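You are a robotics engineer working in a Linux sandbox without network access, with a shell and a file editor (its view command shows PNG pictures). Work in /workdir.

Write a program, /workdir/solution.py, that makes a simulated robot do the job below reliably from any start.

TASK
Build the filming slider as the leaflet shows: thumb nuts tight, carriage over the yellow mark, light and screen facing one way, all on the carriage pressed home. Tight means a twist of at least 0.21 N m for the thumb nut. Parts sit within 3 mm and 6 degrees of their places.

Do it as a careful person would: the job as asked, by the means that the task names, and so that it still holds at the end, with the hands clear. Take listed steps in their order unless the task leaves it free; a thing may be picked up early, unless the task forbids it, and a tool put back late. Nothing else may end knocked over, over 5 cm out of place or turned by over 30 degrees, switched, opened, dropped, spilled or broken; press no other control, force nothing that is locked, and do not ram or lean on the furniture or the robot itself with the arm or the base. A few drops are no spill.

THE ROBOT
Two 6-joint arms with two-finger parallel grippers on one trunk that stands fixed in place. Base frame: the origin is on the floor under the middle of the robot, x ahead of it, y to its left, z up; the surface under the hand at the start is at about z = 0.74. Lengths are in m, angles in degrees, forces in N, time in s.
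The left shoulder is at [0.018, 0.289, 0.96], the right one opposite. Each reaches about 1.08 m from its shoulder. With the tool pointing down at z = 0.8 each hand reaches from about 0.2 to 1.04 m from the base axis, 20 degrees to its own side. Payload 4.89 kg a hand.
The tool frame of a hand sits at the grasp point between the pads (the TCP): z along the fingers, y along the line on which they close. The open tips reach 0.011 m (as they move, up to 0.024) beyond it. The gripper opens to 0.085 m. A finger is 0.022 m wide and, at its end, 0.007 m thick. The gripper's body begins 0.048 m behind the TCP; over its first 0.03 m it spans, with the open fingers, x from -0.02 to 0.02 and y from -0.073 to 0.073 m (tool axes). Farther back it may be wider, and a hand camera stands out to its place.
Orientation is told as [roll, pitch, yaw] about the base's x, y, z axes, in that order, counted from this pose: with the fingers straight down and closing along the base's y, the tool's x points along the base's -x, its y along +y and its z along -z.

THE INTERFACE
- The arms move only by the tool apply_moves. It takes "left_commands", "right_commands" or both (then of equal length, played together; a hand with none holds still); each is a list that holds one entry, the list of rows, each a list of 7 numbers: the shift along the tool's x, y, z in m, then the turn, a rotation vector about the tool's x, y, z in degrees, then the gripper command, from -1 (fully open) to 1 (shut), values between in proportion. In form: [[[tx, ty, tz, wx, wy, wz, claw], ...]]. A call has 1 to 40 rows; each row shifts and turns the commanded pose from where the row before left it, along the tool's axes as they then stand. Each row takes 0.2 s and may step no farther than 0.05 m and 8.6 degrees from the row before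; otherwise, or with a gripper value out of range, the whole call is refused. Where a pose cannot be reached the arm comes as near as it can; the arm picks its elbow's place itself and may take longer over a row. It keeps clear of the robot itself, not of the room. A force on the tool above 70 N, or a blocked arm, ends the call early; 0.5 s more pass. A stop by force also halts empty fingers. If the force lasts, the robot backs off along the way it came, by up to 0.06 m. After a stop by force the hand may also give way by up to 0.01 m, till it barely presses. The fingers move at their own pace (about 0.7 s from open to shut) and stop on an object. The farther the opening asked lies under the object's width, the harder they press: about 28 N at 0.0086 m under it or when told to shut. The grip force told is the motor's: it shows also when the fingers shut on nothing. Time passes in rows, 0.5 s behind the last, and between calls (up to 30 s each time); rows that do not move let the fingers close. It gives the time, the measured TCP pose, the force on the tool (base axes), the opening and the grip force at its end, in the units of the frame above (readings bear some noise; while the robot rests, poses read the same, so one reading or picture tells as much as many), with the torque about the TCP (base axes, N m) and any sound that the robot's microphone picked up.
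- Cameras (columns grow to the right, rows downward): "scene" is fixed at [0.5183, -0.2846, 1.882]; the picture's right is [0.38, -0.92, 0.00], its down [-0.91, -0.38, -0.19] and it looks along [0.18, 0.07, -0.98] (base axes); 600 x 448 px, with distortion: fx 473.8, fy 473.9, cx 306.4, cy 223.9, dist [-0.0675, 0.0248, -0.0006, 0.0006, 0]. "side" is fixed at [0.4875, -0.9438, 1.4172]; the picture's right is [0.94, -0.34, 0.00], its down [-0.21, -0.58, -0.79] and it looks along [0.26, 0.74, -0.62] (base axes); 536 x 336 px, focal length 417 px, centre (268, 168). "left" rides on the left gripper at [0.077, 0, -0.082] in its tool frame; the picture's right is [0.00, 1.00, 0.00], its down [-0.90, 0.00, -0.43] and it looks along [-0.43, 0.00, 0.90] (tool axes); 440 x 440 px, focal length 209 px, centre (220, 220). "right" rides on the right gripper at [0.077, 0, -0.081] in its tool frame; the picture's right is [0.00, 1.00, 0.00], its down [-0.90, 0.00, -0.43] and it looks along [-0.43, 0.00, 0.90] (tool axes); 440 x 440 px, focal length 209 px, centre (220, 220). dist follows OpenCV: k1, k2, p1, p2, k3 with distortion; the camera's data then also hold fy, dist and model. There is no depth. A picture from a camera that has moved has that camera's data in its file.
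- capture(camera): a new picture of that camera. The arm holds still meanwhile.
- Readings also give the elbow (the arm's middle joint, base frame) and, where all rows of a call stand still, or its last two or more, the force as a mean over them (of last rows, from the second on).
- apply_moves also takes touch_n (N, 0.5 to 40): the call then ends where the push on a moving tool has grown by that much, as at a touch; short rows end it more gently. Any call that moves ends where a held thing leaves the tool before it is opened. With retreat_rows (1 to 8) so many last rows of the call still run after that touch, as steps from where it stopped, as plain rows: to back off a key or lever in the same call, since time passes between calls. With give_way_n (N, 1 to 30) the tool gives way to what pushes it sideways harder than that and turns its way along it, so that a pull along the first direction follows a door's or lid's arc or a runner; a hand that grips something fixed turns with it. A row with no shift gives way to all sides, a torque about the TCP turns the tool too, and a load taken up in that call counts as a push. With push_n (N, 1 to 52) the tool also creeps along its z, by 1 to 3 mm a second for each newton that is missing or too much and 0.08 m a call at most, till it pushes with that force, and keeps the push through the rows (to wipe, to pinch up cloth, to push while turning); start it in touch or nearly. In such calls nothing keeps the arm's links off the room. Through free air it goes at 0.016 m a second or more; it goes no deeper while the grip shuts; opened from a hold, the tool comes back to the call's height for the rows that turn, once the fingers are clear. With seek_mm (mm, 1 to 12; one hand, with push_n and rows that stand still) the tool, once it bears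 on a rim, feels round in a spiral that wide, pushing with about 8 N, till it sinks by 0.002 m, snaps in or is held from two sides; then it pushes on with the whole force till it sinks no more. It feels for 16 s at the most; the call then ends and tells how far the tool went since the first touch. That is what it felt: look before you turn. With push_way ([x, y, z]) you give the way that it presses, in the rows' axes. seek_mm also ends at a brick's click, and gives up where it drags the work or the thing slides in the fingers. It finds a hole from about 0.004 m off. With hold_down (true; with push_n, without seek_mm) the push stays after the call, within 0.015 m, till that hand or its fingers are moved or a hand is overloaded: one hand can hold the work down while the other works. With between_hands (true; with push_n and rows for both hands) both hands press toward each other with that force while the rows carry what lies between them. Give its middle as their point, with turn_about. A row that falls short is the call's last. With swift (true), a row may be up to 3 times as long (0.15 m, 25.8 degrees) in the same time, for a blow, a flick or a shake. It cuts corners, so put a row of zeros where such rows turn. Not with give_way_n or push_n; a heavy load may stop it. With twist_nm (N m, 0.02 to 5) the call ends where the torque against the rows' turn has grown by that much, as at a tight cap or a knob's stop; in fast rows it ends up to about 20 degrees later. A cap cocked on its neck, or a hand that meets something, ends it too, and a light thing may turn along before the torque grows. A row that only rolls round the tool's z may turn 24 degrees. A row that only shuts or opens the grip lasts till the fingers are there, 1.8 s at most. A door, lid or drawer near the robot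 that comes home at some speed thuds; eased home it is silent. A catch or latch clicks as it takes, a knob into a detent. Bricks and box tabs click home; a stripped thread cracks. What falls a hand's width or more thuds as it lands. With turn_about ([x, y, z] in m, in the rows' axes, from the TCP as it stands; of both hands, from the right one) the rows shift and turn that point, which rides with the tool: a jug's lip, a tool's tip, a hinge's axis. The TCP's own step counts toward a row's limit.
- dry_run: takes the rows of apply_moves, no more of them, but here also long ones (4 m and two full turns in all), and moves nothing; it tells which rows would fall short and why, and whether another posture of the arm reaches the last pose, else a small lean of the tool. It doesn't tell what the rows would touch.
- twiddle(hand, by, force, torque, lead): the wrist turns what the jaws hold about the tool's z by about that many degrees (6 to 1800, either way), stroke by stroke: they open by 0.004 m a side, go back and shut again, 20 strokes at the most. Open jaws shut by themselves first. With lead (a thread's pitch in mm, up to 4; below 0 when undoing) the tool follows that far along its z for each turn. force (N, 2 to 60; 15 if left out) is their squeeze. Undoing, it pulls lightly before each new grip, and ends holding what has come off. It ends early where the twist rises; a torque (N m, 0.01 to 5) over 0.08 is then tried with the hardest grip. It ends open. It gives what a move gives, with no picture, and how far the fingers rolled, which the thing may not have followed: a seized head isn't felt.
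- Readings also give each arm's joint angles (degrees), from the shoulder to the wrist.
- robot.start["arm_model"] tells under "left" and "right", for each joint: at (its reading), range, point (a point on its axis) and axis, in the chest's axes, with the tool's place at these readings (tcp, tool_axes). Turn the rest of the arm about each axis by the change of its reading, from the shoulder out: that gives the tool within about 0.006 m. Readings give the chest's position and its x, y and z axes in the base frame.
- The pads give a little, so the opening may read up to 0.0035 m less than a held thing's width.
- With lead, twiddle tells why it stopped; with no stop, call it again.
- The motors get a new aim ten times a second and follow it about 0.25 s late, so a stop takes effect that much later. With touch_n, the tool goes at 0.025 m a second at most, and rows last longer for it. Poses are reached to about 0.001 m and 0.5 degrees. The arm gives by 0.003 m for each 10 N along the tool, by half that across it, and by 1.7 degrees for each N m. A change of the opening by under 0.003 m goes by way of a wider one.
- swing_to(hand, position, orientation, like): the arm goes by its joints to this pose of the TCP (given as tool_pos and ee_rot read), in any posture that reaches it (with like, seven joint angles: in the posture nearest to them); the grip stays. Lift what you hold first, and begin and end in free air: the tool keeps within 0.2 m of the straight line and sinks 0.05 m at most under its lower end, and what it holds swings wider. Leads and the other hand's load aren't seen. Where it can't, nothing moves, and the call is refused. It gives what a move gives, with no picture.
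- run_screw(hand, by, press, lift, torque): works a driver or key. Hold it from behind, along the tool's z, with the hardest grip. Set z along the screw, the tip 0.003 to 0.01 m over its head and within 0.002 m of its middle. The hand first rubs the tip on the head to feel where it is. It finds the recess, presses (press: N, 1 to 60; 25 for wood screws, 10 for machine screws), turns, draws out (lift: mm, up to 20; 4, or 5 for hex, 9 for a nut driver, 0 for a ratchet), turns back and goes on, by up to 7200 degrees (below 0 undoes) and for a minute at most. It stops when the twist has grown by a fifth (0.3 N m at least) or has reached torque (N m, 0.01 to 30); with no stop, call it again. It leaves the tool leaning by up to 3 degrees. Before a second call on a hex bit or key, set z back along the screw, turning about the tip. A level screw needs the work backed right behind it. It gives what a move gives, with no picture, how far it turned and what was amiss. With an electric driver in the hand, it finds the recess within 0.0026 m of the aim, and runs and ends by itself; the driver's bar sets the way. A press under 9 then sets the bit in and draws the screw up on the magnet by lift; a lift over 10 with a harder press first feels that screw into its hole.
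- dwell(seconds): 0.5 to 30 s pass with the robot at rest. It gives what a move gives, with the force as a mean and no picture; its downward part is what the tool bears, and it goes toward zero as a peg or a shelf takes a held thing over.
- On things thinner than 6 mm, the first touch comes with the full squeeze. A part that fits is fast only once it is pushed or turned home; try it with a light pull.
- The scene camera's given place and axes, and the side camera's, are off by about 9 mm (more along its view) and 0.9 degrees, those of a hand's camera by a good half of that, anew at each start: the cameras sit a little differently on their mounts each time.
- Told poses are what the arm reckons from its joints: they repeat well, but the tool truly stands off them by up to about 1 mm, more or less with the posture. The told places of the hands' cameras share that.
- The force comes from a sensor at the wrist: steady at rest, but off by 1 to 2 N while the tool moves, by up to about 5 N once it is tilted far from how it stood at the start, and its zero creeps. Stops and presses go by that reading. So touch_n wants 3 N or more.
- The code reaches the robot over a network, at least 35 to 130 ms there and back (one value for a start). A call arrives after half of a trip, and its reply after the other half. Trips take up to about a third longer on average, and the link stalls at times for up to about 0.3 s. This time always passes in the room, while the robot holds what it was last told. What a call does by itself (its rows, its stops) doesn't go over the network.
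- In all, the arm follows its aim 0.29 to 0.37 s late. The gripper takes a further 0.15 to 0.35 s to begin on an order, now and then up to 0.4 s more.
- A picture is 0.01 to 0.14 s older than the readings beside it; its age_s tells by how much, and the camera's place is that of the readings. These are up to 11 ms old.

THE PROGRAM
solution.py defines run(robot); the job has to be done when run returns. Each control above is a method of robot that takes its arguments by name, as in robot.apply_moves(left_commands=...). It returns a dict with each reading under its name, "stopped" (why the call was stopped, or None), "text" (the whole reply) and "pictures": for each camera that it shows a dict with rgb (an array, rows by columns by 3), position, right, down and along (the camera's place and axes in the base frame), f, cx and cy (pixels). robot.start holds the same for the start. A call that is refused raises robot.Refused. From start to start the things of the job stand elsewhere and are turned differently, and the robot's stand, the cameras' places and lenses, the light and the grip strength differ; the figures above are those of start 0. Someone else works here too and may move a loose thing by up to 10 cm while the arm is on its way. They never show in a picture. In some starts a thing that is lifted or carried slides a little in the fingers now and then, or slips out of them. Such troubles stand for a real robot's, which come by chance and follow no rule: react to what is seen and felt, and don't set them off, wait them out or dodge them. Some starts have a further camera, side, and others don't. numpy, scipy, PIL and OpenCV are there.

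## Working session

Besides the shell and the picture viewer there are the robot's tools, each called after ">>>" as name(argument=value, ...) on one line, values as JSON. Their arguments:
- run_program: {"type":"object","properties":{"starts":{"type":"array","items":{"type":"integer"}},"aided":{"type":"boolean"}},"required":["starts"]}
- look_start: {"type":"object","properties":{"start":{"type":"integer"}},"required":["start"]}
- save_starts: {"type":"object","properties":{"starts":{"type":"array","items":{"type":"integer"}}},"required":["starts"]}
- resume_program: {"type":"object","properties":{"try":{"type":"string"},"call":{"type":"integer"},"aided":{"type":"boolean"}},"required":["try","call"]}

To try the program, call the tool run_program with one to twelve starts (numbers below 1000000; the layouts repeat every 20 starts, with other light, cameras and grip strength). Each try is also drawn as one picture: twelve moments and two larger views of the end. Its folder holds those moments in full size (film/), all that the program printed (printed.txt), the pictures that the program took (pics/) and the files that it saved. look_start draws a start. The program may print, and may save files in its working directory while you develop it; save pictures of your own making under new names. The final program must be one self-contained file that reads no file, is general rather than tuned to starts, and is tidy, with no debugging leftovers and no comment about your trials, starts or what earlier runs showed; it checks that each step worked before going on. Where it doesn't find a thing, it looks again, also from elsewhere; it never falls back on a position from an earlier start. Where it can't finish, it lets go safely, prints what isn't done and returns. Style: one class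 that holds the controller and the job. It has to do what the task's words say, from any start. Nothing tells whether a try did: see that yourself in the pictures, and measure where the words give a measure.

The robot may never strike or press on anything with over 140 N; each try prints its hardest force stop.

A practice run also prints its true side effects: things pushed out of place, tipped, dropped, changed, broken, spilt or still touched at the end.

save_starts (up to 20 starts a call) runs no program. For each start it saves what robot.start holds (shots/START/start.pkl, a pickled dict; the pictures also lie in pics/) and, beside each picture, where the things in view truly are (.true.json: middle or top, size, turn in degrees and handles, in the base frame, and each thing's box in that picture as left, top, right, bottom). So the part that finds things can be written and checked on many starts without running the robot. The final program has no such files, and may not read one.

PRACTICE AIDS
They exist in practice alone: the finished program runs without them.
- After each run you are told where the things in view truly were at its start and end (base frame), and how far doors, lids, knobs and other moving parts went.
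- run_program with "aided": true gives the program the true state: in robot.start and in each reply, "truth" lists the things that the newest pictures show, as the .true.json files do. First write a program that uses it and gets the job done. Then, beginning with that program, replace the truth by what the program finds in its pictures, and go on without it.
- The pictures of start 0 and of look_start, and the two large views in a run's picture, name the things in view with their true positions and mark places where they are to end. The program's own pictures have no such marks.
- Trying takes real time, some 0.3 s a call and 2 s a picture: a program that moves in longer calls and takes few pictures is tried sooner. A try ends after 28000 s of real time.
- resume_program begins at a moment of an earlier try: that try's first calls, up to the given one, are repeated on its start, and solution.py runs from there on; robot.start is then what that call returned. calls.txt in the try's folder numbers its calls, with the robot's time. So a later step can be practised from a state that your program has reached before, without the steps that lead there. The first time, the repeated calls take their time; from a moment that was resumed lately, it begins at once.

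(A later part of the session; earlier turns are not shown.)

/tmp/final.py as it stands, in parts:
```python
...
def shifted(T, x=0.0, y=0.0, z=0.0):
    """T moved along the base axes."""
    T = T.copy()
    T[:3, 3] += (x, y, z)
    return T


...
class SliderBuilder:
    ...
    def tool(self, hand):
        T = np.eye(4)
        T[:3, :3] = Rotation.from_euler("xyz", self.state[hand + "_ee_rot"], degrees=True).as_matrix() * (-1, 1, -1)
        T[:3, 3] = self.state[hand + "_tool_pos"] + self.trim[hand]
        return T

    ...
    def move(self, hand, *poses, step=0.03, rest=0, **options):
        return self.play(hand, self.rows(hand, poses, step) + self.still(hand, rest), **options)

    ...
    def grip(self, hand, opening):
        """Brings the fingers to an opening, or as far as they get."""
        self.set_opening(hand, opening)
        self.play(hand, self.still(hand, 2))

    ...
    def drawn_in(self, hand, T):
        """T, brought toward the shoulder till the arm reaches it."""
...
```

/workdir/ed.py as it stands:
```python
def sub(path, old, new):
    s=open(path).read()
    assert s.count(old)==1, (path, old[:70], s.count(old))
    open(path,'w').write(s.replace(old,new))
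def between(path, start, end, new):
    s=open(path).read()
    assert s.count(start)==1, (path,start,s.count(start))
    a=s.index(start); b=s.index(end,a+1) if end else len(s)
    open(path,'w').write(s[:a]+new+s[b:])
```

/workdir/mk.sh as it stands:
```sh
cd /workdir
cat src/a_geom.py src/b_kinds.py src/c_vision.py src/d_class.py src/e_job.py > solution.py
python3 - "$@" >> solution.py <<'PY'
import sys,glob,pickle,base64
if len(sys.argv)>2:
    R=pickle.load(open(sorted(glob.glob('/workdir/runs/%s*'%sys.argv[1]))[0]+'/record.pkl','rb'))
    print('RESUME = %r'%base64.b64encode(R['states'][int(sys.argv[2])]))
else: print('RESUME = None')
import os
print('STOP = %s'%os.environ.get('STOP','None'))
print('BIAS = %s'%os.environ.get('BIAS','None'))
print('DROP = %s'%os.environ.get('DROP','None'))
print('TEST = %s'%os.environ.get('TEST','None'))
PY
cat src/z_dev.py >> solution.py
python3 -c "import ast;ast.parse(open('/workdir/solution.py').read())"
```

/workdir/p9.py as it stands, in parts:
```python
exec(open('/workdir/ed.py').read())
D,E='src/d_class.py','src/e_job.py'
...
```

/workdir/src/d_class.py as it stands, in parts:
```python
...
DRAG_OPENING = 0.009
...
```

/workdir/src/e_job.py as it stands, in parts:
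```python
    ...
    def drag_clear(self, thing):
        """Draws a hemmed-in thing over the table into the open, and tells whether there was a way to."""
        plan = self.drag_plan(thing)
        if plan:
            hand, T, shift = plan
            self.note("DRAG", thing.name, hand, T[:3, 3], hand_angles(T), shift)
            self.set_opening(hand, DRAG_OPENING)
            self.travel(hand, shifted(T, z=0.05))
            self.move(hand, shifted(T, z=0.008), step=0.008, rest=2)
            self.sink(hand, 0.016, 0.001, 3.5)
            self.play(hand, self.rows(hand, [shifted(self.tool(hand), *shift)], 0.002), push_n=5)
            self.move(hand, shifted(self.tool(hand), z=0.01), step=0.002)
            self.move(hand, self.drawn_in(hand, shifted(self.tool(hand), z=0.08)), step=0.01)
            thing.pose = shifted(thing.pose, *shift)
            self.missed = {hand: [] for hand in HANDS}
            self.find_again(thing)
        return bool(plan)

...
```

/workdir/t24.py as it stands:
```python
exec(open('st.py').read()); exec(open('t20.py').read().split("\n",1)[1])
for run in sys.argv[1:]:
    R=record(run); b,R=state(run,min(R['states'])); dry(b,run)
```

>>> resume_program(try="027_start49", call=153)

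```text
start 49: the program ran to its end; ended at 512 s after 65 calls; force stops 0; side effects: none; picture: runs/028_start49/film.png
truly, at the start (base frame, m): slider bed middle [0.717, -0.052, 0.77], turned -90.0 degrees; rail saddle middle [0.547, 0.243, 0.75], turned 119.0 degrees; carbon rail middle [0.566, -0.021, 0.751], turned -91.0 degrees; rail clamp middle [0.542, -0.271, 0.746], turned 173.0 degrees; rail saddle middle [0.656, 0.215, 0.75], turned 171.0 degrees; carbon rail middle [0.606, -0.022, 0.751], turned -91.0 degrees; rail clamp middle [0.518, -0.382, 0.746], turned 25.0 degrees; slider carriage middle [0.643, 0.474, 0.755], turned -126.0 degrees; phone middle [0.789, -0.345, 0.779], turned -89.0 degrees; thumb nut middle [0.526, 0.35, 0.748], turned -8.0 degrees; thumb nut middle [0.592, -0.406, 0.748], turned 121.0 degrees; riser block middle [0.588, 0.342, 0.758], turned 161.0 degrees; phone cradle middle [0.689, -0.366, 0.791], turned -78.0 degrees; top bar middle [0.804, -0.119, 0.751], turned -89.0 degrees; mini light panel middle [0.843, 0.095, 0.766], turned 168.0 degrees; microphone middle [0.763, 0.272, 0.768], turned -55.0 degrees
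truly, at the end (base frame, m): slider bed middle [0.717, -0.052, 0.77], turned -90.0 degrees; rail saddle middle [0.718, -0.206, 0.763], turned 90.0 degrees; carbon rail middle [0.745, -0.05, 0.772], turned -90.0 degrees; rail clamp middle [0.542, -0.271, 0.746], turned 173.0 degrees; rail saddle middle [0.716, 0.103, 0.763], turned 90.0 degrees; carbon rail middle [0.69, -0.051, 0.772], turned -90.0 degrees; rail clamp middle [0.716, 0.102, 0.782], turned 90.0 degrees; slider carriage middle [0.643, 0.474, 0.755], turned -126.0 degrees; phone middle [0.789, -0.345, 0.779], turned -89.0 degrees; thumb nut middle [0.526, 0.35, 0.748], turned -8.0 degrees; thumb nut middle [0.592, -0.406, 0.748], turned 121.0 degrees; riser block middle [0.588, 0.342, 0.758], turned 161.0 degrees; phone cradle middle [0.689, -0.366, 0.791], turned -78.0 degrees; top bar middle [0.804, -0.119, 0.751], turned -89.0 degrees; mini light panel middle [0.843, 0.095, 0.766], turned 168.0 degrees; microphone middle [0.763, 0.272, 0.768], turned -55.0 degrees
 File "solution.py", line 2177, in run
    b.drop_test() if TEST else b.build()
                               ~~~~~~~^^
  File "solution.py", line 1985, in build
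    self.checkpoint()
    ~~~~~~~~~~~~~~~^^
  File "solution.py", line 2039, in checkpoint
    raise KeyboardInterrupt
KeyboardInterrupt

built 5 calls 218 cpu 21 []
```

```bash
cd /workdir && head -40 runs/028_start49/log.txt | cut -c1-200
```

```text
CHECKPOINT 153
DRAG rail right (0.6529 -0.03156 0.7778) (-89.54 7.017e-15 0) (-0.02 -0.0001617 0)
   #154 389.4 apply r 26  (0.6538 -0.0307 0.8265) F (-0.2 0.2 0.4) T (-0.03 -0.02 0.01) w 0.0099 0 
   #155 391.7 apply r 8  (0.6533 -0.0309 0.7851) F (0.9 0.4 0.9) T (-0.07 0.12 0) w 0.0099 0.1 
   #156 394.8 apply r 17 {'touch_n': 3.5} (0.6532 -0.0311 0.7774) F (0.5 -0.1 1) T (0 0.07 0) w 0.0096 0 stopped in row 12 (right hand): the force on the tool changed by as mu
   #157 397.7 apply r 11 {'push_n': 5} (0.6338 -0.0312 0.7752) F (1.9 -0.5 5.2) T (0.02 0.04 -0.02) w 0.0109 5.3 
   #158 399.2 apply r 6  (0.6332 -0.0312 0.7772) F (0.2 -0.3 1.2) T (0.06 0.03 -0.01) w 0.0083 0.1 stopped in row 5 (right hand): the held thing left the tool; the comma
   #159 401.5 apply r 8  (0.6335 -0.0312 0.8571) F (-0.1 0.1 -0.1) T (-0.01 0 -0.01) w 0.0083 0.1 
hunt rail 0 (0.6329 -0.03172 0.7396) (0.6329 -0.03172 0.7396)
   #160 404.0 apply r 9  (0.6279 -0.0196 0.9015) F (-0.6 0 0.4) T (0 -0.09 0) w 0.0851 0.1 
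   #161 look right 
   #162 408.5 apply r 18  (0.601 -0.0674 0.8932) F (-0.2 0.9 1.7) T (-0.18 -0.02 -0.01) w 0.0851 0 
   #163 look right 
   #164 412.9 apply r 18  (0.6445 -0.0359 0.9016) F (0.1 0.4 1) T (-0.06 0.02 -0.02) w 0.0851 0.1 
   #165 look right 
fits ((0.7632 (1.748e-14 2.222e-18 1) 9.216e-10) (0.5393 (-1.118e-14 -3.103e-17 1) 4) (0.7327 (-1.662e-14 -3.841e-18 1) 9.088e-10) (0.5067 (9.238e-15 3.052e-17 1) 4) (0.7327 (-1.664e-14 -2.685e-18 1) 
located 0.7333 0.9727 (0.633 -0.03189 0.7471) (1.752e-14 3.385e-18 1) 9.216e-13
found rail 0
STEP rail right (90.38 -9.966e-13 -1.94e-16) 8.363
   #166 434.2 apply r 24  (0.6075 -0.0316 0.925) F (0 0.2 -0.1) T (-0.03 0 -0.01) w 0.0851 0 
   #167 look right 
sight rail 0.7332 (0.9925 178)
facing False
   #168 438.3 apply r 16  (0.6342 -0.0323 0.8476) F (-0.1 0.3 0.2) T (-0.03 -0.01 0.01) w 0.0851 0 
   #169 look right 
sight rail 0.5485 (0.9994 152)
   #170 440.7 apply r 7  (0.6337 -0.0313 0.7878) F (0.3 0.5 1.4) T (-0.06 0.05 0) w 0.0264 0.1 
   #171 look right 
sight rail 0.3633 (0.994 104)
   #172 441.7 apply r 1  (0.634 -0.0311 0.7827) F (0.1 0 0.8) T (0.01 0.02 0.01) w 0.0264 0 
   #173 443.2 apply r 4 {'touch_n': 7} (0.6338 -0.0307 0.7651) F (0.1 0.2 0.7) T (-0.02 0.01 0) w 0.0264 0 
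   #174 444.1 apply r 1  (0.6339 -0.0306 0.7654) F (0.3 0.3 0.3) T (-0.03 0.03 0) w 0.0264 0 
   #175 445.6 apply r 2  (0.6339 -0.0305 0.7655) F (0.6 -0.4 0.3) T (0.03 0.08 0) w 0.0149 25.6 
   #176 look right 
match (0.9737 69)
grasped 0.0149 [-0.00 -0.17 0.00 | 0.00 -0.00 0.02] [0.46 -0.11 0.22 | 0.00 0.40 0.01]
   #177 447.4 apply r 5  (0.6341 -0.0308 0.8001) F (-0.3 0.5 -1.2) T (-0.06 -0.03 -0.02) w 0.0149 25.6 
   #178 450.0 apply r 9  (0.6892 -0.0509 0.8354) F (-0.1 0.4 -0.3) T (-0.05 -0.01 0) w 0.0149 26 
   #179 451.7 apply r 5 {'touch_n': 5} (0.6891 -0.0509 0.8234) F (-0.4 0.2 -1) T (-0.03 -0.05 0.01) w 0.0149 25 
   #180 look right 
```

```bash
cd /workdir && cat > p10.py <<'EOF'
exec(open('/workdir/ed.py').read())
sub('src/e_job.py','''            self.move(hand, shifted(self.tool(hand), z=0.01), step=0.002)
            self.move(hand, self.drawn_in(hand, shifted(self.tool(hand), z=0.08)), step=0.01)
''','''            self.grip(hand, DRAG_OPENING + 0.007)
            self.move(hand, self.drawn_in(hand, shifted(self.tool(hand), z=0.08)), step=0.005)
''')
EOF
python3 p10.py; (python3 t24.py 027_start41 027_start43 027_start44 027_start45 027_start46 027_start48 027_start49 027_start51 023_start0 023_start10 > /tmp/a.txt 2>&1 &); python3 t24.py 027_start52 027_start55 027_start56 027_start57 024_start19 024_start22 024_start27 024_start34 023_start13 2>&1 | cut -c1-260; sleep 30; cut -c1-260 /tmp/a.txt; sh mk.sh; python3 mkfinal.py /tmp/final.py
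```

```text
027_start52 [ 0.68 -0.01] 15s cradle:r-8(16)
027_start55 [ 0.74 -0.11] 8s cradle:r-8(16) microphone:l12(22) windscreen:l12(17)
027_start56 [ 0.58 -0.05] 12s cradle:r-8(16) light:l12(21)
027_start57 [ 0.73 -0.09] 19s saddle:l12(26) [relay nut l lean 0 key (0, 0, np.float64(0.0), 9) to [0.83 0.  ] 0] cradle:r-8(16)
024_start19 [ 0.6  -0.05] 13s cradle:r-8(16)
024_start22 [ 0.59 -0.15] 13s cradle:r-8(16)
024_start27 [ 0.7  -0.08] 11s cradle:r-8(17)
024_start34 [ 0.65 -0.15] 12s clamp:r-22(34) cradle:r-8(16)
023_start13 [ 0.63 -0.18] 18s saddle:r22(29) clamp:r22(29) [relay cradle r lean 0 key (1, 180, np.float64(0.0), -7) to [ 0.55 -0.4 ] 0] cradle:r-8(20)
027_start41 [ 0.75 -0.03] 12s saddle:l12(23) cradle:r-8(16) bar:l-12(27) microphone:l12(16)
027_start43 [ 0.59 -0.02] 14s cradle:r-8(16)
027_start44 [ 0.64 -0.01] 12s cradle:r-8(15)
027_start45 [ 0.66 -0.17] 12s cradle:r-8(16) microphone:l12(15)
027_start46 [ 0.62 -0.06] 12s cradle:r-8(17)
027_start48 [ 0.62 -0.04] 12s cradle:r-8(16)
027_start49 [ 0.72 -0.05] 12s [relay bar r lean 0 key (1, 0, np.float64(0.0), 3) to [ 0.55 -0.2 ] 0] cradle:r-8(16)
027_start51 [ 0.81 -0.04] 9s clamp:r12(23) cradle:r-8(20) bar:l-32(44) [relay light l lean 23 key (1, 180, np.float64(22.5), 9) to [0.91 0.19] 0] microphone:l12(17) windscreen:l12(21)
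023_start0 [ 0.8  -0.12] 10s saddle:l32(45) riser:r12(18) [relay bar r lean 0 key (0, 0, np.float64(0.0), 3) to [0.68 0.11] 0] cradle:r-8(15) [relay light l lean 30 key (0, 180, np.float64(30.0), -1.5) to [ 0.89 -0.07] 90] microphone:l22(26) windscreen:l22(31)
023_start10 [ 0.61 -0.01] 12s cradle:r-8(16) windscreen:l12(15)
1959 lines; long: []
used once: ['run', '__init__']
```

>>> run_program(starts=[60,62,63,67,70,72,73,74,76,78,79,65])

```text
start 60: the program ran to its end; ended at 1305 s after 515 calls; force stops 0; side effects: none; picture: runs/029_start60/film.png
truly, at the start (base frame, m): slider bed middle [0.796, -0.123, 0.77], turned -95.0 degrees; rail saddle middle [0.949, 0.248, 0.75], turned 88.0 degrees; carbon rail middle [0.62, -0.104, 0.751], turned -95.0 degrees; rail clamp middle [0.648, -0.318, 0.746], turned 86.0 degrees; rail saddle middle [0.836, 0.281, 0.75], turned 8.0 degrees; carbon rail middle [0.659, -0.107, 0.751], turned -95.0 degrees; rail clamp middle [0.732, -0.401, 0.746], turned -22.0 degrees; slider carriage middle [0.78, 0.137, 0.755], turned 91.0 degrees; phone middle [0.87, -0.414, 0.779], turned -108.0 degrees; thumb nut middle [0.676, 0.143, 0.748], turned 92.0 degrees; thumb nut middle [0.629, -0.412, 0.748], turned 180.0 degrees; riser block middle [0.718, 0.232, 0.758], turned 63.0 degrees; phone cradle middle [0.835, -0.578, 0.791], turned 11.0 degrees; top bar middle [0.898, -0.139, 0.751], turned -88.0 degrees; mini light panel middle [0.927, 0.075, 0.766], turned 105.0 degrees; microphone middle [0.924, 0.372, 0.768], turned -68.0 degrees
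truly, at the end (base frame, m): slider bed middle [0.794, -0.122, 0.77], turned -95.0 degrees; rail saddle middle [0.78, -0.276, 0.763], turned 85.0 degrees; carbon rail middle [0.767, -0.119, 0.772], turned -95.0 degrees; rail clamp middle [0.809, 0.032, 0.781], turned 84.0 degrees; rail saddle middle [0.809, 0.031, 0.763], turned 85.0 degrees; carbon rail middle [0.823, -0.124, 0.772], turned -95.0 degrees; rail clamp middle [0.78, -0.276, 0.781], turned -95.0 degrees; slider carriage middle [0.794, -0.122, 0.786], turned 84.0 degrees; phone middle [0.793, -0.122, 0.867], turned -96.0 degrees; thumb nut middle [0.809, 0.032, 0.796], turned 9.0 degrees; thumb nut middle [0.78, -0.276, 0.796], turned 92.0 degrees; riser block middle [0.794, -0.122, 0.807], turned 85.0 degrees; phone cradle middle [0.794, -0.122, 0.864], turned 84.0 degrees; top bar middle [0.794, -0.122, 0.917], turned -95.0 degrees; mini light panel middle [0.797, -0.088, 0.943], turned -96.0 degrees; microphone middle [0.791, -0.157, 0.944], turned -123.0 degrees
The slider is built.
built 16 calls 515 cpu 131 ['snap', 'snap', 'pop', 'snap', 'snap', 'snap', 'snap', 'snap']

start 62: the program ran to its end; ended at 1408 s after 561 calls; force stops 0; side effects: none; picture: runs/029_start62/film.png
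truly, at the start (base frame, m): slider bed middle [0.586, -0.146, 0.77], turned -89.0 degrees; rail saddle middle [0.5, 0.282, 0.75], turned 161.0 degrees; carbon rail middle [0.409, -0.206, 0.751], turned -82.0 degrees; rail clamp middle [0.558, -0.436, 0.746], turned 169.0 degrees; rail saddle middle [0.523, 0.15, 0.75], turned -69.0 degrees; carbon rail middle [0.449, -0.201, 0.751], turned -82.0 degrees; rail clamp middle [0.457, -0.476, 0.746], turned 72.0 degrees; slider carriage middle [0.879, 0.083, 0.755], turned -86.0 degrees; phone middle [0.701, -0.48, 0.779], turned -72.0 degrees; thumb nut middle [0.742, 0.181, 0.748], turned 11.0 degrees; thumb nut middle [0.606, -0.524, 0.748], turned 108.0 degrees; riser block middle [0.468, 0.035, 0.758], turned 61.0 degrees; phone cradle middle [0.533, -0.631, 0.791], turned -166.0 degrees; top bar middle [0.722, -0.187, 0.751], turned 92.0 degrees; mini light panel middle [0.722, -0.017, 0.766], turned 3.0 degrees; microphone middle [0.712, 0.088, 0.768], turned 129.0 degrees
truly, at the end (base frame, m): slider bed middle [0.586, -0.146, 0.77], turned -90.0 degrees; rail saddle middle [0.586, 0.008, 0.763], turned 90.0 degrees; carbon rail middle [0.615, -0.145, 0.772], turned -90.0 degrees; rail clamp middle [0.587, -0.301, 0.781], turned -90.0 degrees; rail saddle middle [0.587, -0.3, 0.763], turned -90.0 degrees; carbon rail middle [0.559, -0.145, 0.772], turned -90.0 degrees; rail clamp middle [0.586, 0.008, 0.781], turned 90.0 degrees; slider carriage middle [0.586, -0.146, 0.786], turned -90.0 degrees; phone middle [0.586, -0.146, 0.867], turned -90.0 degrees; thumb nut middle [0.585, 0.009, 0.796], turned -120.0 degrees; thumb nut middle [0.587, -0.301, 0.796], turned 33.0 degrees; riser block middle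 [0.586, -0.146, 0.807], turned 90.0 degrees; phone cradle middle [0.586, -0.146, 0.864], turned -90.0 degrees; top bar middle [0.586, -0.146, 0.917], turned -90.0 degrees; mini light panel middle [0.586, -0.111, 0.943], turned -89.0 degrees; microphone middle [0.586, -0.181, 0.944], turned 119.0 degrees
Mishap: the bar slipped out of the fingers
Mishap: the bar slipped out of the fingers
The slider is built.
built 16 calls 561 cpu 174 ['snap', 'snap', 'snap', 'pop', 'snap', 'snap', 'snap', 'snap']

start 63: the program ran to its end; ended at 1216 s after 505 calls; force stops 0; side effects: none; picture: runs/029_start63/film.png
truly, at the start (base frame, m): slider bed middle [0.595, -0.016, 0.77], turned 85.0 degrees; rail saddle middle [0.809, 0.17, 0.75], turned 46.0 degrees; carbon rail middle [0.436, -0.064, 0.751], turned -90.0 degrees; rail clamp middle [0.38, -0.139, 0.746], turned -178.0 degrees; rail saddle middle [0.778, 0.287, 0.75], turned 149.0 degrees; carbon rail middle [0.476, -0.064, 0.751], turned -90.0 degrees; rail clamp middle [0.489, -0.341, 0.746], turned -78.0 degrees; slider carriage middle [0.493, 0.322, 0.755], turned 131.0 degrees; phone middle [0.698, -0.398, 0.779], turned -99.0 degrees; thumb nut middle [0.418, 0.166, 0.748], turned -54.0 degrees; thumb nut middle [0.477, -0.462, 0.748], turned -111.0 degrees; riser block middle [0.697, 0.225, 0.758], turned 171.0 degrees; phone cradle middle [0.589, -0.368, 0.791], turned -86.0 degrees; top bar middle [0.719, -0.01, 0.751], turned 100.0 degrees; mini light panel middle [0.49, 0.2, 0.766], turned -177.0 degrees; microphone middle [0.392, 0.285, 0.768], turned -109.0 degrees
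truly, at the end (base frame, m): slider bed middle [0.594, -0.016, 0.77], turned 85.0 degrees; rail saddle middle [0.609, 0.139, 0.763], turned 85.0 degrees; carbon rail middle [0.567, -0.013, 0.772], turned -95.0 degrees; rail clamp middle [0.581, -0.17, 0.781], turned 84.0 degrees; rail saddle middle [0.581, -0.17, 0.763], turned 85.0 degrees; carbon rail middle [0.623, -0.018, 0.772], turned -95.0 degrees; rail clamp middle [0.609, 0.138, 0.781], turned -95.0 degrees; slider carriage middle [0.595, -0.016, 0.786], turned 85.0 degrees; phone middle [0.595, -0.015, 0.867], turned -95.0 degrees; thumb nut middle [0.608, 0.138, 0.796], turned -168.0 degrees; thumb nut middle [0.581, -0.17, 0.796], turned 160.0 degrees; riser block middle [0.595, -0.016, 0.807], turned 85.0 degrees; phone cradle middle [0.595, -0.016, 0.864], turned 85.0 degrees; top bar middle [0.595, -0.016, 0.917], turned -95.0 degrees; mini light panel middle [0.598, 0.019, 0.943], turned -95.0 degrees; microphone middle [0.592, -0.05, 0.944], turned -144.0 degrees
The slider is built.
built 16 calls 505 cpu 116 ['snap', 'snap', 'pop', 'snap', 'snap', 'snap', 'snap', 'snap']

start 67: the program ran to its end; ended at 1189 s after 489 calls; force stops 0; side effects: none; picture: runs/029_start67/film.png
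truly, at the start (base frame, m): slider bed middle [0.697, -0.076, 0.77], turned -87.0 degrees; rail saddle middle [0.56, 0.146, 0.75], turned 95.0 degrees; carbon rail middle [0.549, -0.062, 0.751], turned -87.0 degrees; rail clamp middle [0.489, -0.257, 0.746], turned -12.0 degrees; rail saddle middle [0.511, 0.331, 0.75], turned 102.0 degrees; carbon rail middle [0.589, -0.06, 0.751], turned -87.0 degrees; rail clamp middle [0.609, -0.299, 0.746], turned -83.0 degrees; slider carriage middle [0.695, 0.263, 0.755], turned -92.0 degrees; phone middle [0.821, -0.368, 0.779], turned -111.0 degrees; thumb nut middle [0.681, 0.367, 0.748], turned -49.0 degrees; thumb nut middle [0.576, -0.371, 0.748], turned -91.0 degrees; riser block middle [0.529, 0.245, 0.758], turned 10.0 degrees; phone cradle middle [0.723, -0.412, 0.791], turned -101.0 degrees; top bar middle [0.818, -0.115, 0.751], turned 75.0 degrees; mini light panel middle [0.854, 0.307, 0.766], turned -161.0 degrees; microphone middle [0.903, 0.191, 0.768], turned -57.0 degrees
truly, at the end (base frame, m): slider bed middle [0.696, -0.076, 0.77], turned -87.0 degrees; rail saddle middle [0.688, 0.079, 0.763], turned 93.0 degrees; carbon rail middle [0.668, -0.079, 0.772], turned -87.0 degrees; rail clamp middle [0.704, -0.23, 0.781], turned -87.0 degrees; rail saddle middle [0.704, -0.23, 0.763], turned 93.0 degrees; carbon rail middle [0.724, -0.076, 0.772], turned -87.0 degrees; rail clamp middle [0.689, 0.079, 0.781], turned -87.0 degrees; slider carriage middle [0.696, -0.076, 0.786], turned -87.0 degrees; phone middle [0.697, -0.075, 0.867], turned -87.0 degrees; thumb nut middle [0.688, 0.079, 0.796], turned -174.0 degrees; thumb nut middle [0.705, -0.231, 0.796], turned -170.0 degrees; riser block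 middle [0.696, -0.076, 0.807], turned -87.0 degrees; phone cradle middle [0.696, -0.076, 0.864], turned -87.0 degrees; top bar middle [0.696, -0.076, 0.917], turned -87.0 degrees; mini light panel middle [0.694, -0.041, 0.943], turned -87.0 degrees; microphone middle [0.698, -0.111, 0.944], turned -90.0 degrees
The slider is built.
built 16 calls 489 cpu 120 ['snap', 'snap', 'pop', 'snap', 'snap', 'snap', 'snap', 'snap']

start 70: the program ran to its end; ended at 1236 s after 475 calls; force stops 0; side effects: none; picture: runs/029_start70/film.png
truly, at the start (base frame, m): slider bed middle [0.607, -0.005, 0.77], turned -84.0 degrees; rail saddle middle [0.442, 0.258, 0.75], turned 65.0 degrees; carbon rail middle [0.443, -0.078, 0.751], turned -86.0 degrees; rail clamp middle [0.382, -0.176, 0.746], turned -176.0 degrees; rail saddle middle [0.614, 0.395, 0.75], turned 62.0 degrees; carbon rail middle [0.483, -0.075, 0.751], turned -86.0 degrees; rail clamp middle [0.406, -0.358, 0.746], turned 17.0 degrees; slider carriage middle [0.629, 0.283, 0.755], turned 105.0 degrees; phone middle [0.706, -0.321, 0.779], turned -52.0 degrees; thumb nut middle [0.393, 0.336, 0.748], turned -154.0 degrees; thumb nut middle [0.518, -0.296, 0.748], turned -139.0 degrees; riser block middle [0.403, 0.447, 0.758], turned 93.0 degrees; phone cradle middle [0.588, -0.33, 0.791], turned -98.0 degrees; top bar middle [0.721, 0.0, 0.751], turned -84.0 degrees; mini light panel middle [0.457, 0.171, 0.766], turned -115.0 degrees; microphone middle [0.482, 0.365, 0.768], turned 43.0 degrees
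truly, at the end (base frame, m): slider bed middle [0.606, -0.005, 0.77], turned -84.0 degrees; rail saddle middle [0.622, -0.159, 0.763], turned 96.0 degrees; carbon rail middle [0.579, -0.01, 0.772], turned -84.0 degrees; rail clamp middle [0.59, 0.148, 0.781], turned -85.0 degrees; rail saddle middle [0.591, 0.148, 0.763], turned 96.0 degrees; carbon rail middle [0.634, 0.0, 0.772], turned -84.0 degrees; rail clamp middle [0.622, -0.158, 0.781], turned 96.0 degrees; slider carriage middle [0.606, -0.006, 0.786], turned 96.0 degrees; phone middle [0.606, -0.007, 0.867], turned -84.0 degrees; thumb nut middle [0.59, 0.149, 0.796], turned 87.0 degrees; thumb nut middle [0.623, -0.159, 0.796], turned 133.0 degrees; riser block middle [0.606, -0.006, 0.807], turned -84.0 degrees; phone cradle middle [0.606, -0.006, 0.864], turned -84.0 degrees; top bar middle [0.606, -0.006, 0.917], turned -84.0 degrees; mini light panel middle [0.602, 0.029, 0.943], turned -84.0 degrees; microphone middle [0.61, -0.041, 0.944], turned -1.0 degrees
The slider is built.
built 16 calls 475 cpu 117 ['snap', 'snap', 'snap', 'snap', 'snap', 'snap']

start 72: the program ran to its end; ended at 1271 s after 525 calls; force stops 0; side effects: none; picture: runs/029_start72/film.png
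truly, at the start (base frame, m): slider bed middle [0.678, -0.009, 0.77], turned -89.0 degrees; rail saddle middle [0.702, 0.479, 0.75], turned 54.0 degrees; carbon rail middle [0.498, 0.003, 0.751], turned -87.0 degrees; rail clamp middle [0.686, -0.266, 0.746], turned 168.0 degrees; rail saddle middle [0.884, 0.389, 0.75], turned 161.0 degrees; carbon rail middle [0.538, 0.005, 0.751], turned -87.0 degrees; rail clamp middle [0.596, -0.302, 0.746], turned -117.0 degrees; slider carriage middle [0.683, 0.252, 0.755], turned 153.0 degrees; phone middle [0.819, -0.274, 0.779], turned -120.0 degrees; thumb nut middle [0.506, 0.374, 0.748], turned 175.0 degrees; thumb nut middle [0.567, -0.435, 0.748], turned 92.0 degrees; riser block middle [0.59, 0.443, 0.758], turned 65.0 degrees; phone cradle middle [0.761, -0.49, 0.791], turned -87.0 degrees; top bar middle [0.817, -0.006, 0.751], turned -98.0 degrees; mini light panel middle [0.795, 0.226, 0.766], turned -23.0 degrees; microphone middle [0.809, 0.168, 0.768], turned -85.0 degrees
truly, at the end (base frame, m): slider bed middle [0.677, -0.009, 0.77], turned -89.0 degrees; rail saddle middle [0.675, 0.147, 0.763], turned 91.0 degrees; carbon rail middle [0.649, -0.011, 0.772], turned -89.0 degrees; rail clamp middle [0.679, -0.165, 0.781], turned 90.0 degrees; rail saddle middle [0.679, -0.163, 0.763], turned 91.0 degrees; carbon rail middle [0.705, -0.01, 0.772], turned -89.0 degrees; rail clamp middle [0.675, 0.145, 0.781], turned -90.0 degrees; slider carriage middle [0.677, -0.008, 0.786], turned 90.0 degrees; phone middle [0.677, -0.008, 0.867], turned -90.0 degrees; thumb nut middle [0.675, 0.146, 0.796], turned -9.0 degrees; thumb nut middle [0.679, -0.164, 0.796], turned 15.0 degrees; riser block middle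 [0.677, -0.008, 0.807], turned -89.0 degrees; phone cradle middle [0.677, -0.008, 0.864], turned 91.0 degrees; top bar middle [0.677, -0.008, 0.917], turned -89.0 degrees; mini light panel middle [0.677, 0.027, 0.943], turned -89.0 degrees; microphone middle [0.678, -0.043, 0.944], turned -107.0 degrees
The slider is built.
built 16 calls 525 cpu 116 ['snap', 'snap', 'snap', 'snap', 'snap', 'snap']

start 73: the program ran to its end; ended at 1272 s after 515 calls; force stops 0; side effects: none; picture: runs/029_start73/film.png
truly, at the start (base frame, m): slider bed middle [0.63, -0.177, 0.77], turned -95.0 degrees; rail saddle middle [0.487, 0.099, 0.75], turned -96.0 degrees; carbon rail middle [0.479, -0.144, 0.751], turned -91.0 degrees; rail clamp middle [0.516, -0.452, 0.746], turned -2.0 degrees; rail saddle middle [0.605, 0.14, 0.75], turned 62.0 degrees; carbon rail middle [0.519, -0.145, 0.751], turned -91.0 degrees; rail clamp middle [0.53, -0.576, 0.746], turned 107.0 degrees; slider carriage middle [0.628, 0.327, 0.755], turned 44.0 degrees; phone middle [0.692, -0.448, 0.779], turned -92.0 degrees; thumb nut middle [0.706, 0.229, 0.748], turned 95.0 degrees; thumb nut middle [0.46, -0.361, 0.748], turned -29.0 degrees; riser block middle [0.699, 0.121, 0.758], turned -33.0 degrees; phone cradle middle [0.625, -0.465, 0.791], turned -90.0 degrees; top bar middle [0.768, -0.223, 0.751], turned 98.0 degrees; mini light panel middle [0.757, -0.021, 0.766], turned -77.0 degrees; microphone middle [0.484, 0.212, 0.768], turned 174.0 degrees
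truly, at the end (base frame, m): slider bed middle [0.63, -0.176, 0.77], turned -95.0 degrees; rail saddle middle [0.617, -0.331, 0.763], turned -95.0 degrees; carbon rail middle [0.603, -0.173, 0.772], turned -95.0 degrees; rail clamp middle [0.617, -0.331, 0.781], turned 85.0 degrees; rail saddle middle [0.644, -0.023, 0.763], turned 85.0 degrees; carbon rail middle [0.658, -0.178, 0.772], turned -95.0 degrees; rail clamp middle [0.644, -0.023, 0.781], turned 85.0 degrees; slider carriage middle [0.631, -0.176, 0.786], turned -95.0 degrees; phone middle [0.63, -0.176, 0.867], turned -95.0 degrees; thumb nut middle [0.643, -0.022, 0.796], turned -45.0 degrees; thumb nut middle [0.616, -0.331, 0.796], turned -117.0 degrees; riser block middle [0.631, -0.176, 0.807], turned -95.0 degrees; phone cradle middle [0.631, -0.176, 0.864], turned -95.0 degrees; top bar middle [0.631, -0.176, 0.917], turned -95.0 degrees; mini light panel middle [0.634, -0.141, 0.943], turned -95.0 degrees; microphone middle [0.627, -0.211, 0.944], turned 139.0 degrees
The slider is built.
built 16 calls 515 cpu 142 ['snap', 'snap', 'snap', 'pop', 'snap', 'snap', 'snap', 'snap']

start 74: the program ran to its end; ended at 1313 s after 543 calls; force stops 0; side effects: none; picture: runs/029_start74/film.png
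truly, at the start (base frame, m): slider bed middle [0.651, -0.154, 0.77], turned -88.0 degrees; rail saddle middle [0.548, 0.075, 0.75], turned -98.0 degrees; carbon rail middle [0.468, -0.133, 0.751], turned -97.0 degrees; rail clamp middle [0.5, -0.373, 0.746], turned 91.0 degrees; rail saddle middle [0.547, 0.204, 0.75], turned 102.0 degrees; carbon rail middle [0.508, -0.138, 0.751], turned -97.0 degrees; rail clamp middle [0.448, -0.538, 0.746], turned 178.0 degrees; slider carriage middle [0.819, 0.151, 0.755], turned -8.0 degrees; phone middle [0.734, -0.458, 0.779], turned -77.0 degrees; thumb nut middle [0.454, 0.263, 0.748], turned 103.0 degrees; thumb nut middle [0.677, -0.623, 0.748], turned 162.0 degrees; riser block middle [0.646, 0.136, 0.758], turned -38.0 degrees; phone cradle middle [0.57, -0.515, 0.791], turned -175.0 degrees; top bar middle [0.778, -0.201, 0.751], turned -90.0 degrees; mini light panel middle [0.762, 0.263, 0.766], turned -64.0 degrees; microphone middle [0.636, 0.32, 0.768], turned 56.0 degrees
truly, at the end (base frame, m): slider bed middle [0.649, -0.153, 0.77], turned -88.0 degrees; rail saddle middle [0.644, 0.001, 0.763], turned -88.0 degrees; carbon rail middle [0.62, -0.152, 0.772], turned -88.0 degrees; rail clamp middle [0.644, 0.001, 0.781], turned 91.0 degrees; rail saddle middle [0.653, -0.308, 0.763], turned 92.0 degrees; carbon rail middle [0.677, -0.151, 0.772], turned -88.0 degrees; rail clamp middle [0.654, -0.308, 0.781], turned -88.0 degrees; slider carriage middle [0.649, -0.155, 0.786], turned -88.0 degrees; phone middle [0.648, -0.155, 0.867], turned -88.0 degrees; thumb nut middle [0.644, 0.001, 0.796], turned -27.0 degrees; thumb nut middle [0.654, -0.308, 0.796], turned 87.0 degrees; riser block middle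 [0.649, -0.155, 0.807], turned -88.0 degrees; phone cradle middle [0.649, -0.155, 0.864], turned -88.0 degrees; top bar middle [0.649, -0.155, 0.917], turned -88.0 degrees; mini light panel middle [0.648, -0.12, 0.943], turned -88.0 degrees; microphone middle [0.65, -0.19, 0.944], turned 22.0 degrees
Mishap: the saddle is not where it was
The slider is built.
built 16 calls 543 cpu 142 ['snap', 'snap', 'pop', 'snap', 'snap', 'snap', 'snap', 'snap']

start 76: the program ran to its end; ended at 1534 s after 625 calls; force stops 0; side effects: none; picture: runs/029_start76/film.png
truly, at the start (base frame, m): slider bed middle [0.585, -0.049, 0.77], turned -92.0 degrees; rail saddle middle [0.494, 0.217, 0.75], turned -85.0 degrees; carbon rail middle [0.443, -0.106, 0.751], turned -93.0 degrees; rail clamp middle [0.451, -0.372, 0.746], turned -131.0 degrees; rail saddle middle [0.47, 0.405, 0.75], turned 162.0 degrees; carbon rail middle [0.483, -0.109, 0.751], turned -93.0 degrees; rail clamp middle [0.432, -0.538, 0.746], turned 132.0 degrees; slider carriage middle [0.618, 0.216, 0.755], turned -107.0 degrees; phone middle [0.716, -0.352, 0.779], turned -76.0 degrees; thumb nut middle [0.396, 0.239, 0.748], turned -102.0 degrees; thumb nut middle [0.383, -0.243, 0.748], turned -149.0 degrees; riser block middle [0.712, 0.002, 0.758], turned 27.0 degrees; phone cradle middle [0.607, -0.428, 0.791], turned 96.0 degrees; top bar middle [0.698, -0.167, 0.751], turned 81.0 degrees; mini light panel middle [0.868, 0.187, 0.766], turned 136.0 degrees; microphone middle [0.61, 0.343, 0.768], turned -158.0 degrees
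truly, at the end (base frame, m): slider bed middle [0.585, -0.049, 0.77], turned -92.0 degrees; rail saddle middle [0.579, -0.203, 0.763], turned -92.0 degrees; carbon rail middle [0.557, -0.046, 0.772], turned -92.0 degrees; rail clamp middle [0.59, 0.106, 0.781], turned -92.0 degrees; rail saddle middle [0.591, 0.107, 0.763], turned 88.0 degrees; carbon rail middle [0.613, -0.049, 0.772], turned -92.0 degrees; rail clamp middle [0.58, -0.203, 0.781], turned 88.0 degrees; slider carriage middle [0.585, -0.048, 0.786], turned 88.0 degrees; phone middle [0.586, -0.048, 0.867], turned -91.0 degrees; thumb nut middle [0.59, 0.106, 0.796], turned 145.0 degrees; thumb nut middle [0.579, -0.203, 0.796], turned 119.0 degrees; riser block middle [0.585, -0.048, 0.807], turned 88.0 degrees; phone cradle middle [0.585, -0.048, 0.864], turned -92.0 degrees; top bar middle [0.585, -0.048, 0.917], turned -92.0 degrees; mini light panel middle [0.586, -0.013, 0.943], turned -92.0 degrees; microphone middle [0.584, -0.083, 0.944], turned 170.0 degrees
Mishap: the rail does not go on
Mishap: the clamp is not where it was
The slider is built.
built 16 calls 625 cpu 147 ['snap', 'snap', 'snap', 'pop', 'snap', 'snap', 'snap', 'snap']

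start 78: the program ran to its end; ended at 1395 s after 591 calls; force stops 0; side effects: none; picture: runs/029_start78/film.png
truly, at the start (base frame, m): slider bed middle [0.708, -0.168, 0.77], turned -90.0 degrees; rail saddle middle [0.62, 0.282, 0.75], turned 143.0 degrees; carbon rail middle [0.524, -0.104, 0.751], turned -85.0 degrees; rail clamp middle [0.553, -0.365, 0.746], turned 94.0 degrees; rail saddle middle [0.539, 0.161, 0.75], turned -101.0 degrees; carbon rail middle [0.564, -0.1, 0.751], turned -85.0 degrees; rail clamp middle [0.621, -0.639, 0.746], turned 135.0 degrees; slider carriage middle [0.674, 0.126, 0.755], turned -90.0 degrees; phone middle [0.826, -0.485, 0.779], turned -66.0 degrees; thumb nut middle [0.503, 0.229, 0.748], turned -31.0 degrees; thumb nut middle [0.539, -0.479, 0.748], turned 93.0 degrees; riser block middle [0.928, 0.207, 0.758], turned -87.0 degrees; phone cradle middle [0.736, -0.482, 0.791], turned 95.0 degrees; top bar middle [0.796, -0.225, 0.751], turned -91.0 degrees; mini light panel middle [0.815, -0.06, 0.766], turned -7.0 degrees; microphone middle [0.851, -0.186, 0.768], turned -106.0 degrees
truly, at the end (base frame, m): slider bed middle [0.708, -0.168, 0.77], turned -90.0 degrees; rail saddle middle [0.708, -0.013, 0.763], turned 90.0 degrees; carbon rail middle [0.681, -0.166, 0.772], turned -90.0 degrees; rail clamp middle [0.707, -0.013, 0.781], turned 90.0 degrees; rail saddle middle [0.709, -0.322, 0.763], turned -90.0 degrees; carbon rail middle [0.737, -0.166, 0.772], turned -90.0 degrees; rail clamp middle [0.709, -0.322, 0.781], turned 90.0 degrees; slider carriage middle [0.709, -0.167, 0.786], turned -89.0 degrees; phone middle [0.709, -0.168, 0.867], turned -89.0 degrees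; thumb nut middle [0.707, -0.013, 0.796], turned -141.0 degrees; thumb nut middle [0.709, -0.323, 0.796], turned -2.0 degrees; riser block middle [0.709, -0.167, 0.807], turned -89.0 degrees; phone cradle middle [0.709, -0.167, 0.864], turned -90.0 degrees; top bar middle [0.709, -0.167, 0.917], turned -90.0 degrees; mini light panel middle [0.709, -0.132, 0.943], turned -90.0 degrees; microphone middle [0.709, -0.202, 0.944], turned -96.0 degrees
Mishap: the nut is not where it was
Mishap: the riser slipped out of the fingers
The slider is built.
built 16 calls 591 cpu 158 ['snap', 'snap', 'snap', 'pop', 'snap', 'snap', 'snap', 'snap']

start 79: the program ran to its end; ended at 1449 s after 571 calls; force stops 0; side effects: none; picture: runs/029_start79/film.png
truly, at the start (base frame, m): slider bed middle [0.6, -0.05, 0.77], turned -90.0 degrees; rail saddle middle [0.512, 0.18, 0.75], turned 67.0 degrees; carbon rail middle [0.453, -0.051, 0.751], turned -99.0 degrees; rail clamp middle [0.383, -0.202, 0.746], turned 176.0 degrees; rail saddle middle [0.658, 0.23, 0.75], turned 169.0 degrees; carbon rail middle [0.492, -0.057, 0.751], turned -99.0 degrees; rail clamp middle [0.484, -0.338, 0.746], turned -105.0 degrees; slider carriage middle [0.449, 0.395, 0.755], turned -55.0 degrees; phone middle [0.697, -0.343, 0.779], turned -71.0 degrees; thumb nut middle [0.596, 0.357, 0.748], turned -152.0 degrees; thumb nut middle [0.579, -0.312, 0.748], turned -157.0 degrees; riser block middle [0.529, 0.247, 0.758], turned 2.0 degrees; phone cradle middle [0.572, -0.473, 0.791], turned -70.0 degrees; top bar middle [0.712, -0.102, 0.751], turned 95.0 degrees; mini light panel middle [0.759, 0.196, 0.766], turned -120.0 degrees; microphone middle [0.718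, 0.109, 0.768], turned -93.0 degrees
truly, at the end (base frame, m): slider bed middle [0.6, -0.05, 0.77], turned -90.0 degrees; rail saddle middle [0.6, -0.205, 0.763], turned 90.0 degrees; carbon rail middle [0.572, -0.048, 0.772], turned -90.0 degrees; rail clamp middle [0.599, -0.205, 0.781], turned 90.0 degrees; rail saddle middle [0.601, 0.104, 0.763], turned 90.0 degrees; carbon rail middle [0.628, -0.049, 0.772], turned -90.0 degrees; rail clamp middle [0.601, 0.105, 0.781], turned -90.0 degrees; slider carriage middle [0.601, -0.051, 0.786], turned -90.0 degrees; phone middle [0.601, -0.052, 0.867], turned -90.0 degrees; thumb nut middle [0.6, 0.105, 0.796], turned 101.0 degrees; thumb nut middle [0.599, -0.205, 0.796], turned 104.0 degrees; riser block middle [0.601, -0.051, 0.807], turned -90.0 degrees; phone cradle middle [0.601, -0.051, 0.864], turned 90.0 degrees; top bar middle [0.601, -0.051, 0.917], turned -90.0 degrees; mini light panel middle [0.601, -0.016, 0.943], turned -91.0 degrees; microphone middle [0.601, -0.086, 0.944], turned -97.0 degrees
Mishap: the phone slipped out of the fingers
The slider is built.
built 16 calls 571 cpu 184 ['snap', 'snap', 'snap', 'snap', 'pop', 'snap', 'snap', 'snap']

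start 65: the program ran to its end; ended at 1236 s after 511 calls; force stops 0; side effects: none; picture: runs/029_start65/film.png
truly, at the start (base frame, m): slider bed middle [0.662, -0.173, 0.77], turned -93.0 degrees; rail saddle middle [0.52, 0.366, 0.75], turned 69.0 degrees; carbon rail middle [0.518, -0.15, 0.751], turned -93.0 degrees; rail clamp middle [0.512, -0.38, 0.746], turned -105.0 degrees; rail saddle middle [0.526, 0.088, 0.75], turned -14.0 degrees; carbon rail middle [0.558, -0.152, 0.751], turned -93.0 degrees; rail clamp middle [0.836, -0.396, 0.746], turned -142.0 degrees; slider carriage middle [0.648, 0.143, 0.755], turned -14.0 degrees; phone middle [0.735, -0.469, 0.779], turned -92.0 degrees; thumb nut middle [0.764, 0.11, 0.748], turned 139.0 degrees; thumb nut middle [0.633, -0.613, 0.748], turned -118.0 degrees; riser block middle [0.49, 0.178, 0.758], turned -14.0 degrees; phone cradle middle [0.572, -0.541, 0.791], turned -94.0 degrees; top bar middle [0.77, -0.204, 0.751], turned -93.0 degrees; mini light panel middle [0.767, 0.017, 0.766], turned -127.0 degrees; microphone middle [0.673, 0.346, 0.768], turned -30.0 degrees
truly, at the end (base frame, m): slider bed middle [0.661, -0.173, 0.77], turned -93.0 degrees; rail saddle middle [0.669, -0.019, 0.763], turned 88.0 degrees; carbon rail middle [0.633, -0.17, 0.772], turned -92.0 degrees; rail clamp middle [0.669, -0.019, 0.781], turned -93.0 degrees; rail saddle middle [0.655, -0.327, 0.763], turned -93.0 degrees; carbon rail middle [0.689, -0.174, 0.772], turned -92.0 degrees; rail clamp middle [0.655, -0.328, 0.781], turned -93.0 degrees; slider carriage middle [0.661, -0.174, 0.786], turned 87.0 degrees; phone middle [0.661, -0.175, 0.867], turned -93.0 degrees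; thumb nut middle [0.669, -0.018, 0.796], turned 26.0 degrees; thumb nut middle [0.654, -0.328, 0.796], turned 163.0 degrees; riser block middle [0.661, -0.174, 0.807], turned -93.0 degrees; phone cradle middle [0.661, -0.174, 0.864], turned 87.0 degrees; top bar middle [0.661, -0.174, 0.917], turned -93.0 degrees; mini light panel middle [0.662, -0.139, 0.943], turned -93.0 degrees; microphone middle [0.659, -0.209, 0.944], turned -103.0 degrees
The slider is built.
built 16 calls 511 cpu 129 ['snap', 'snap', 'snap', 'pop', 'snap', 'snap', 'snap', 'snap']
```

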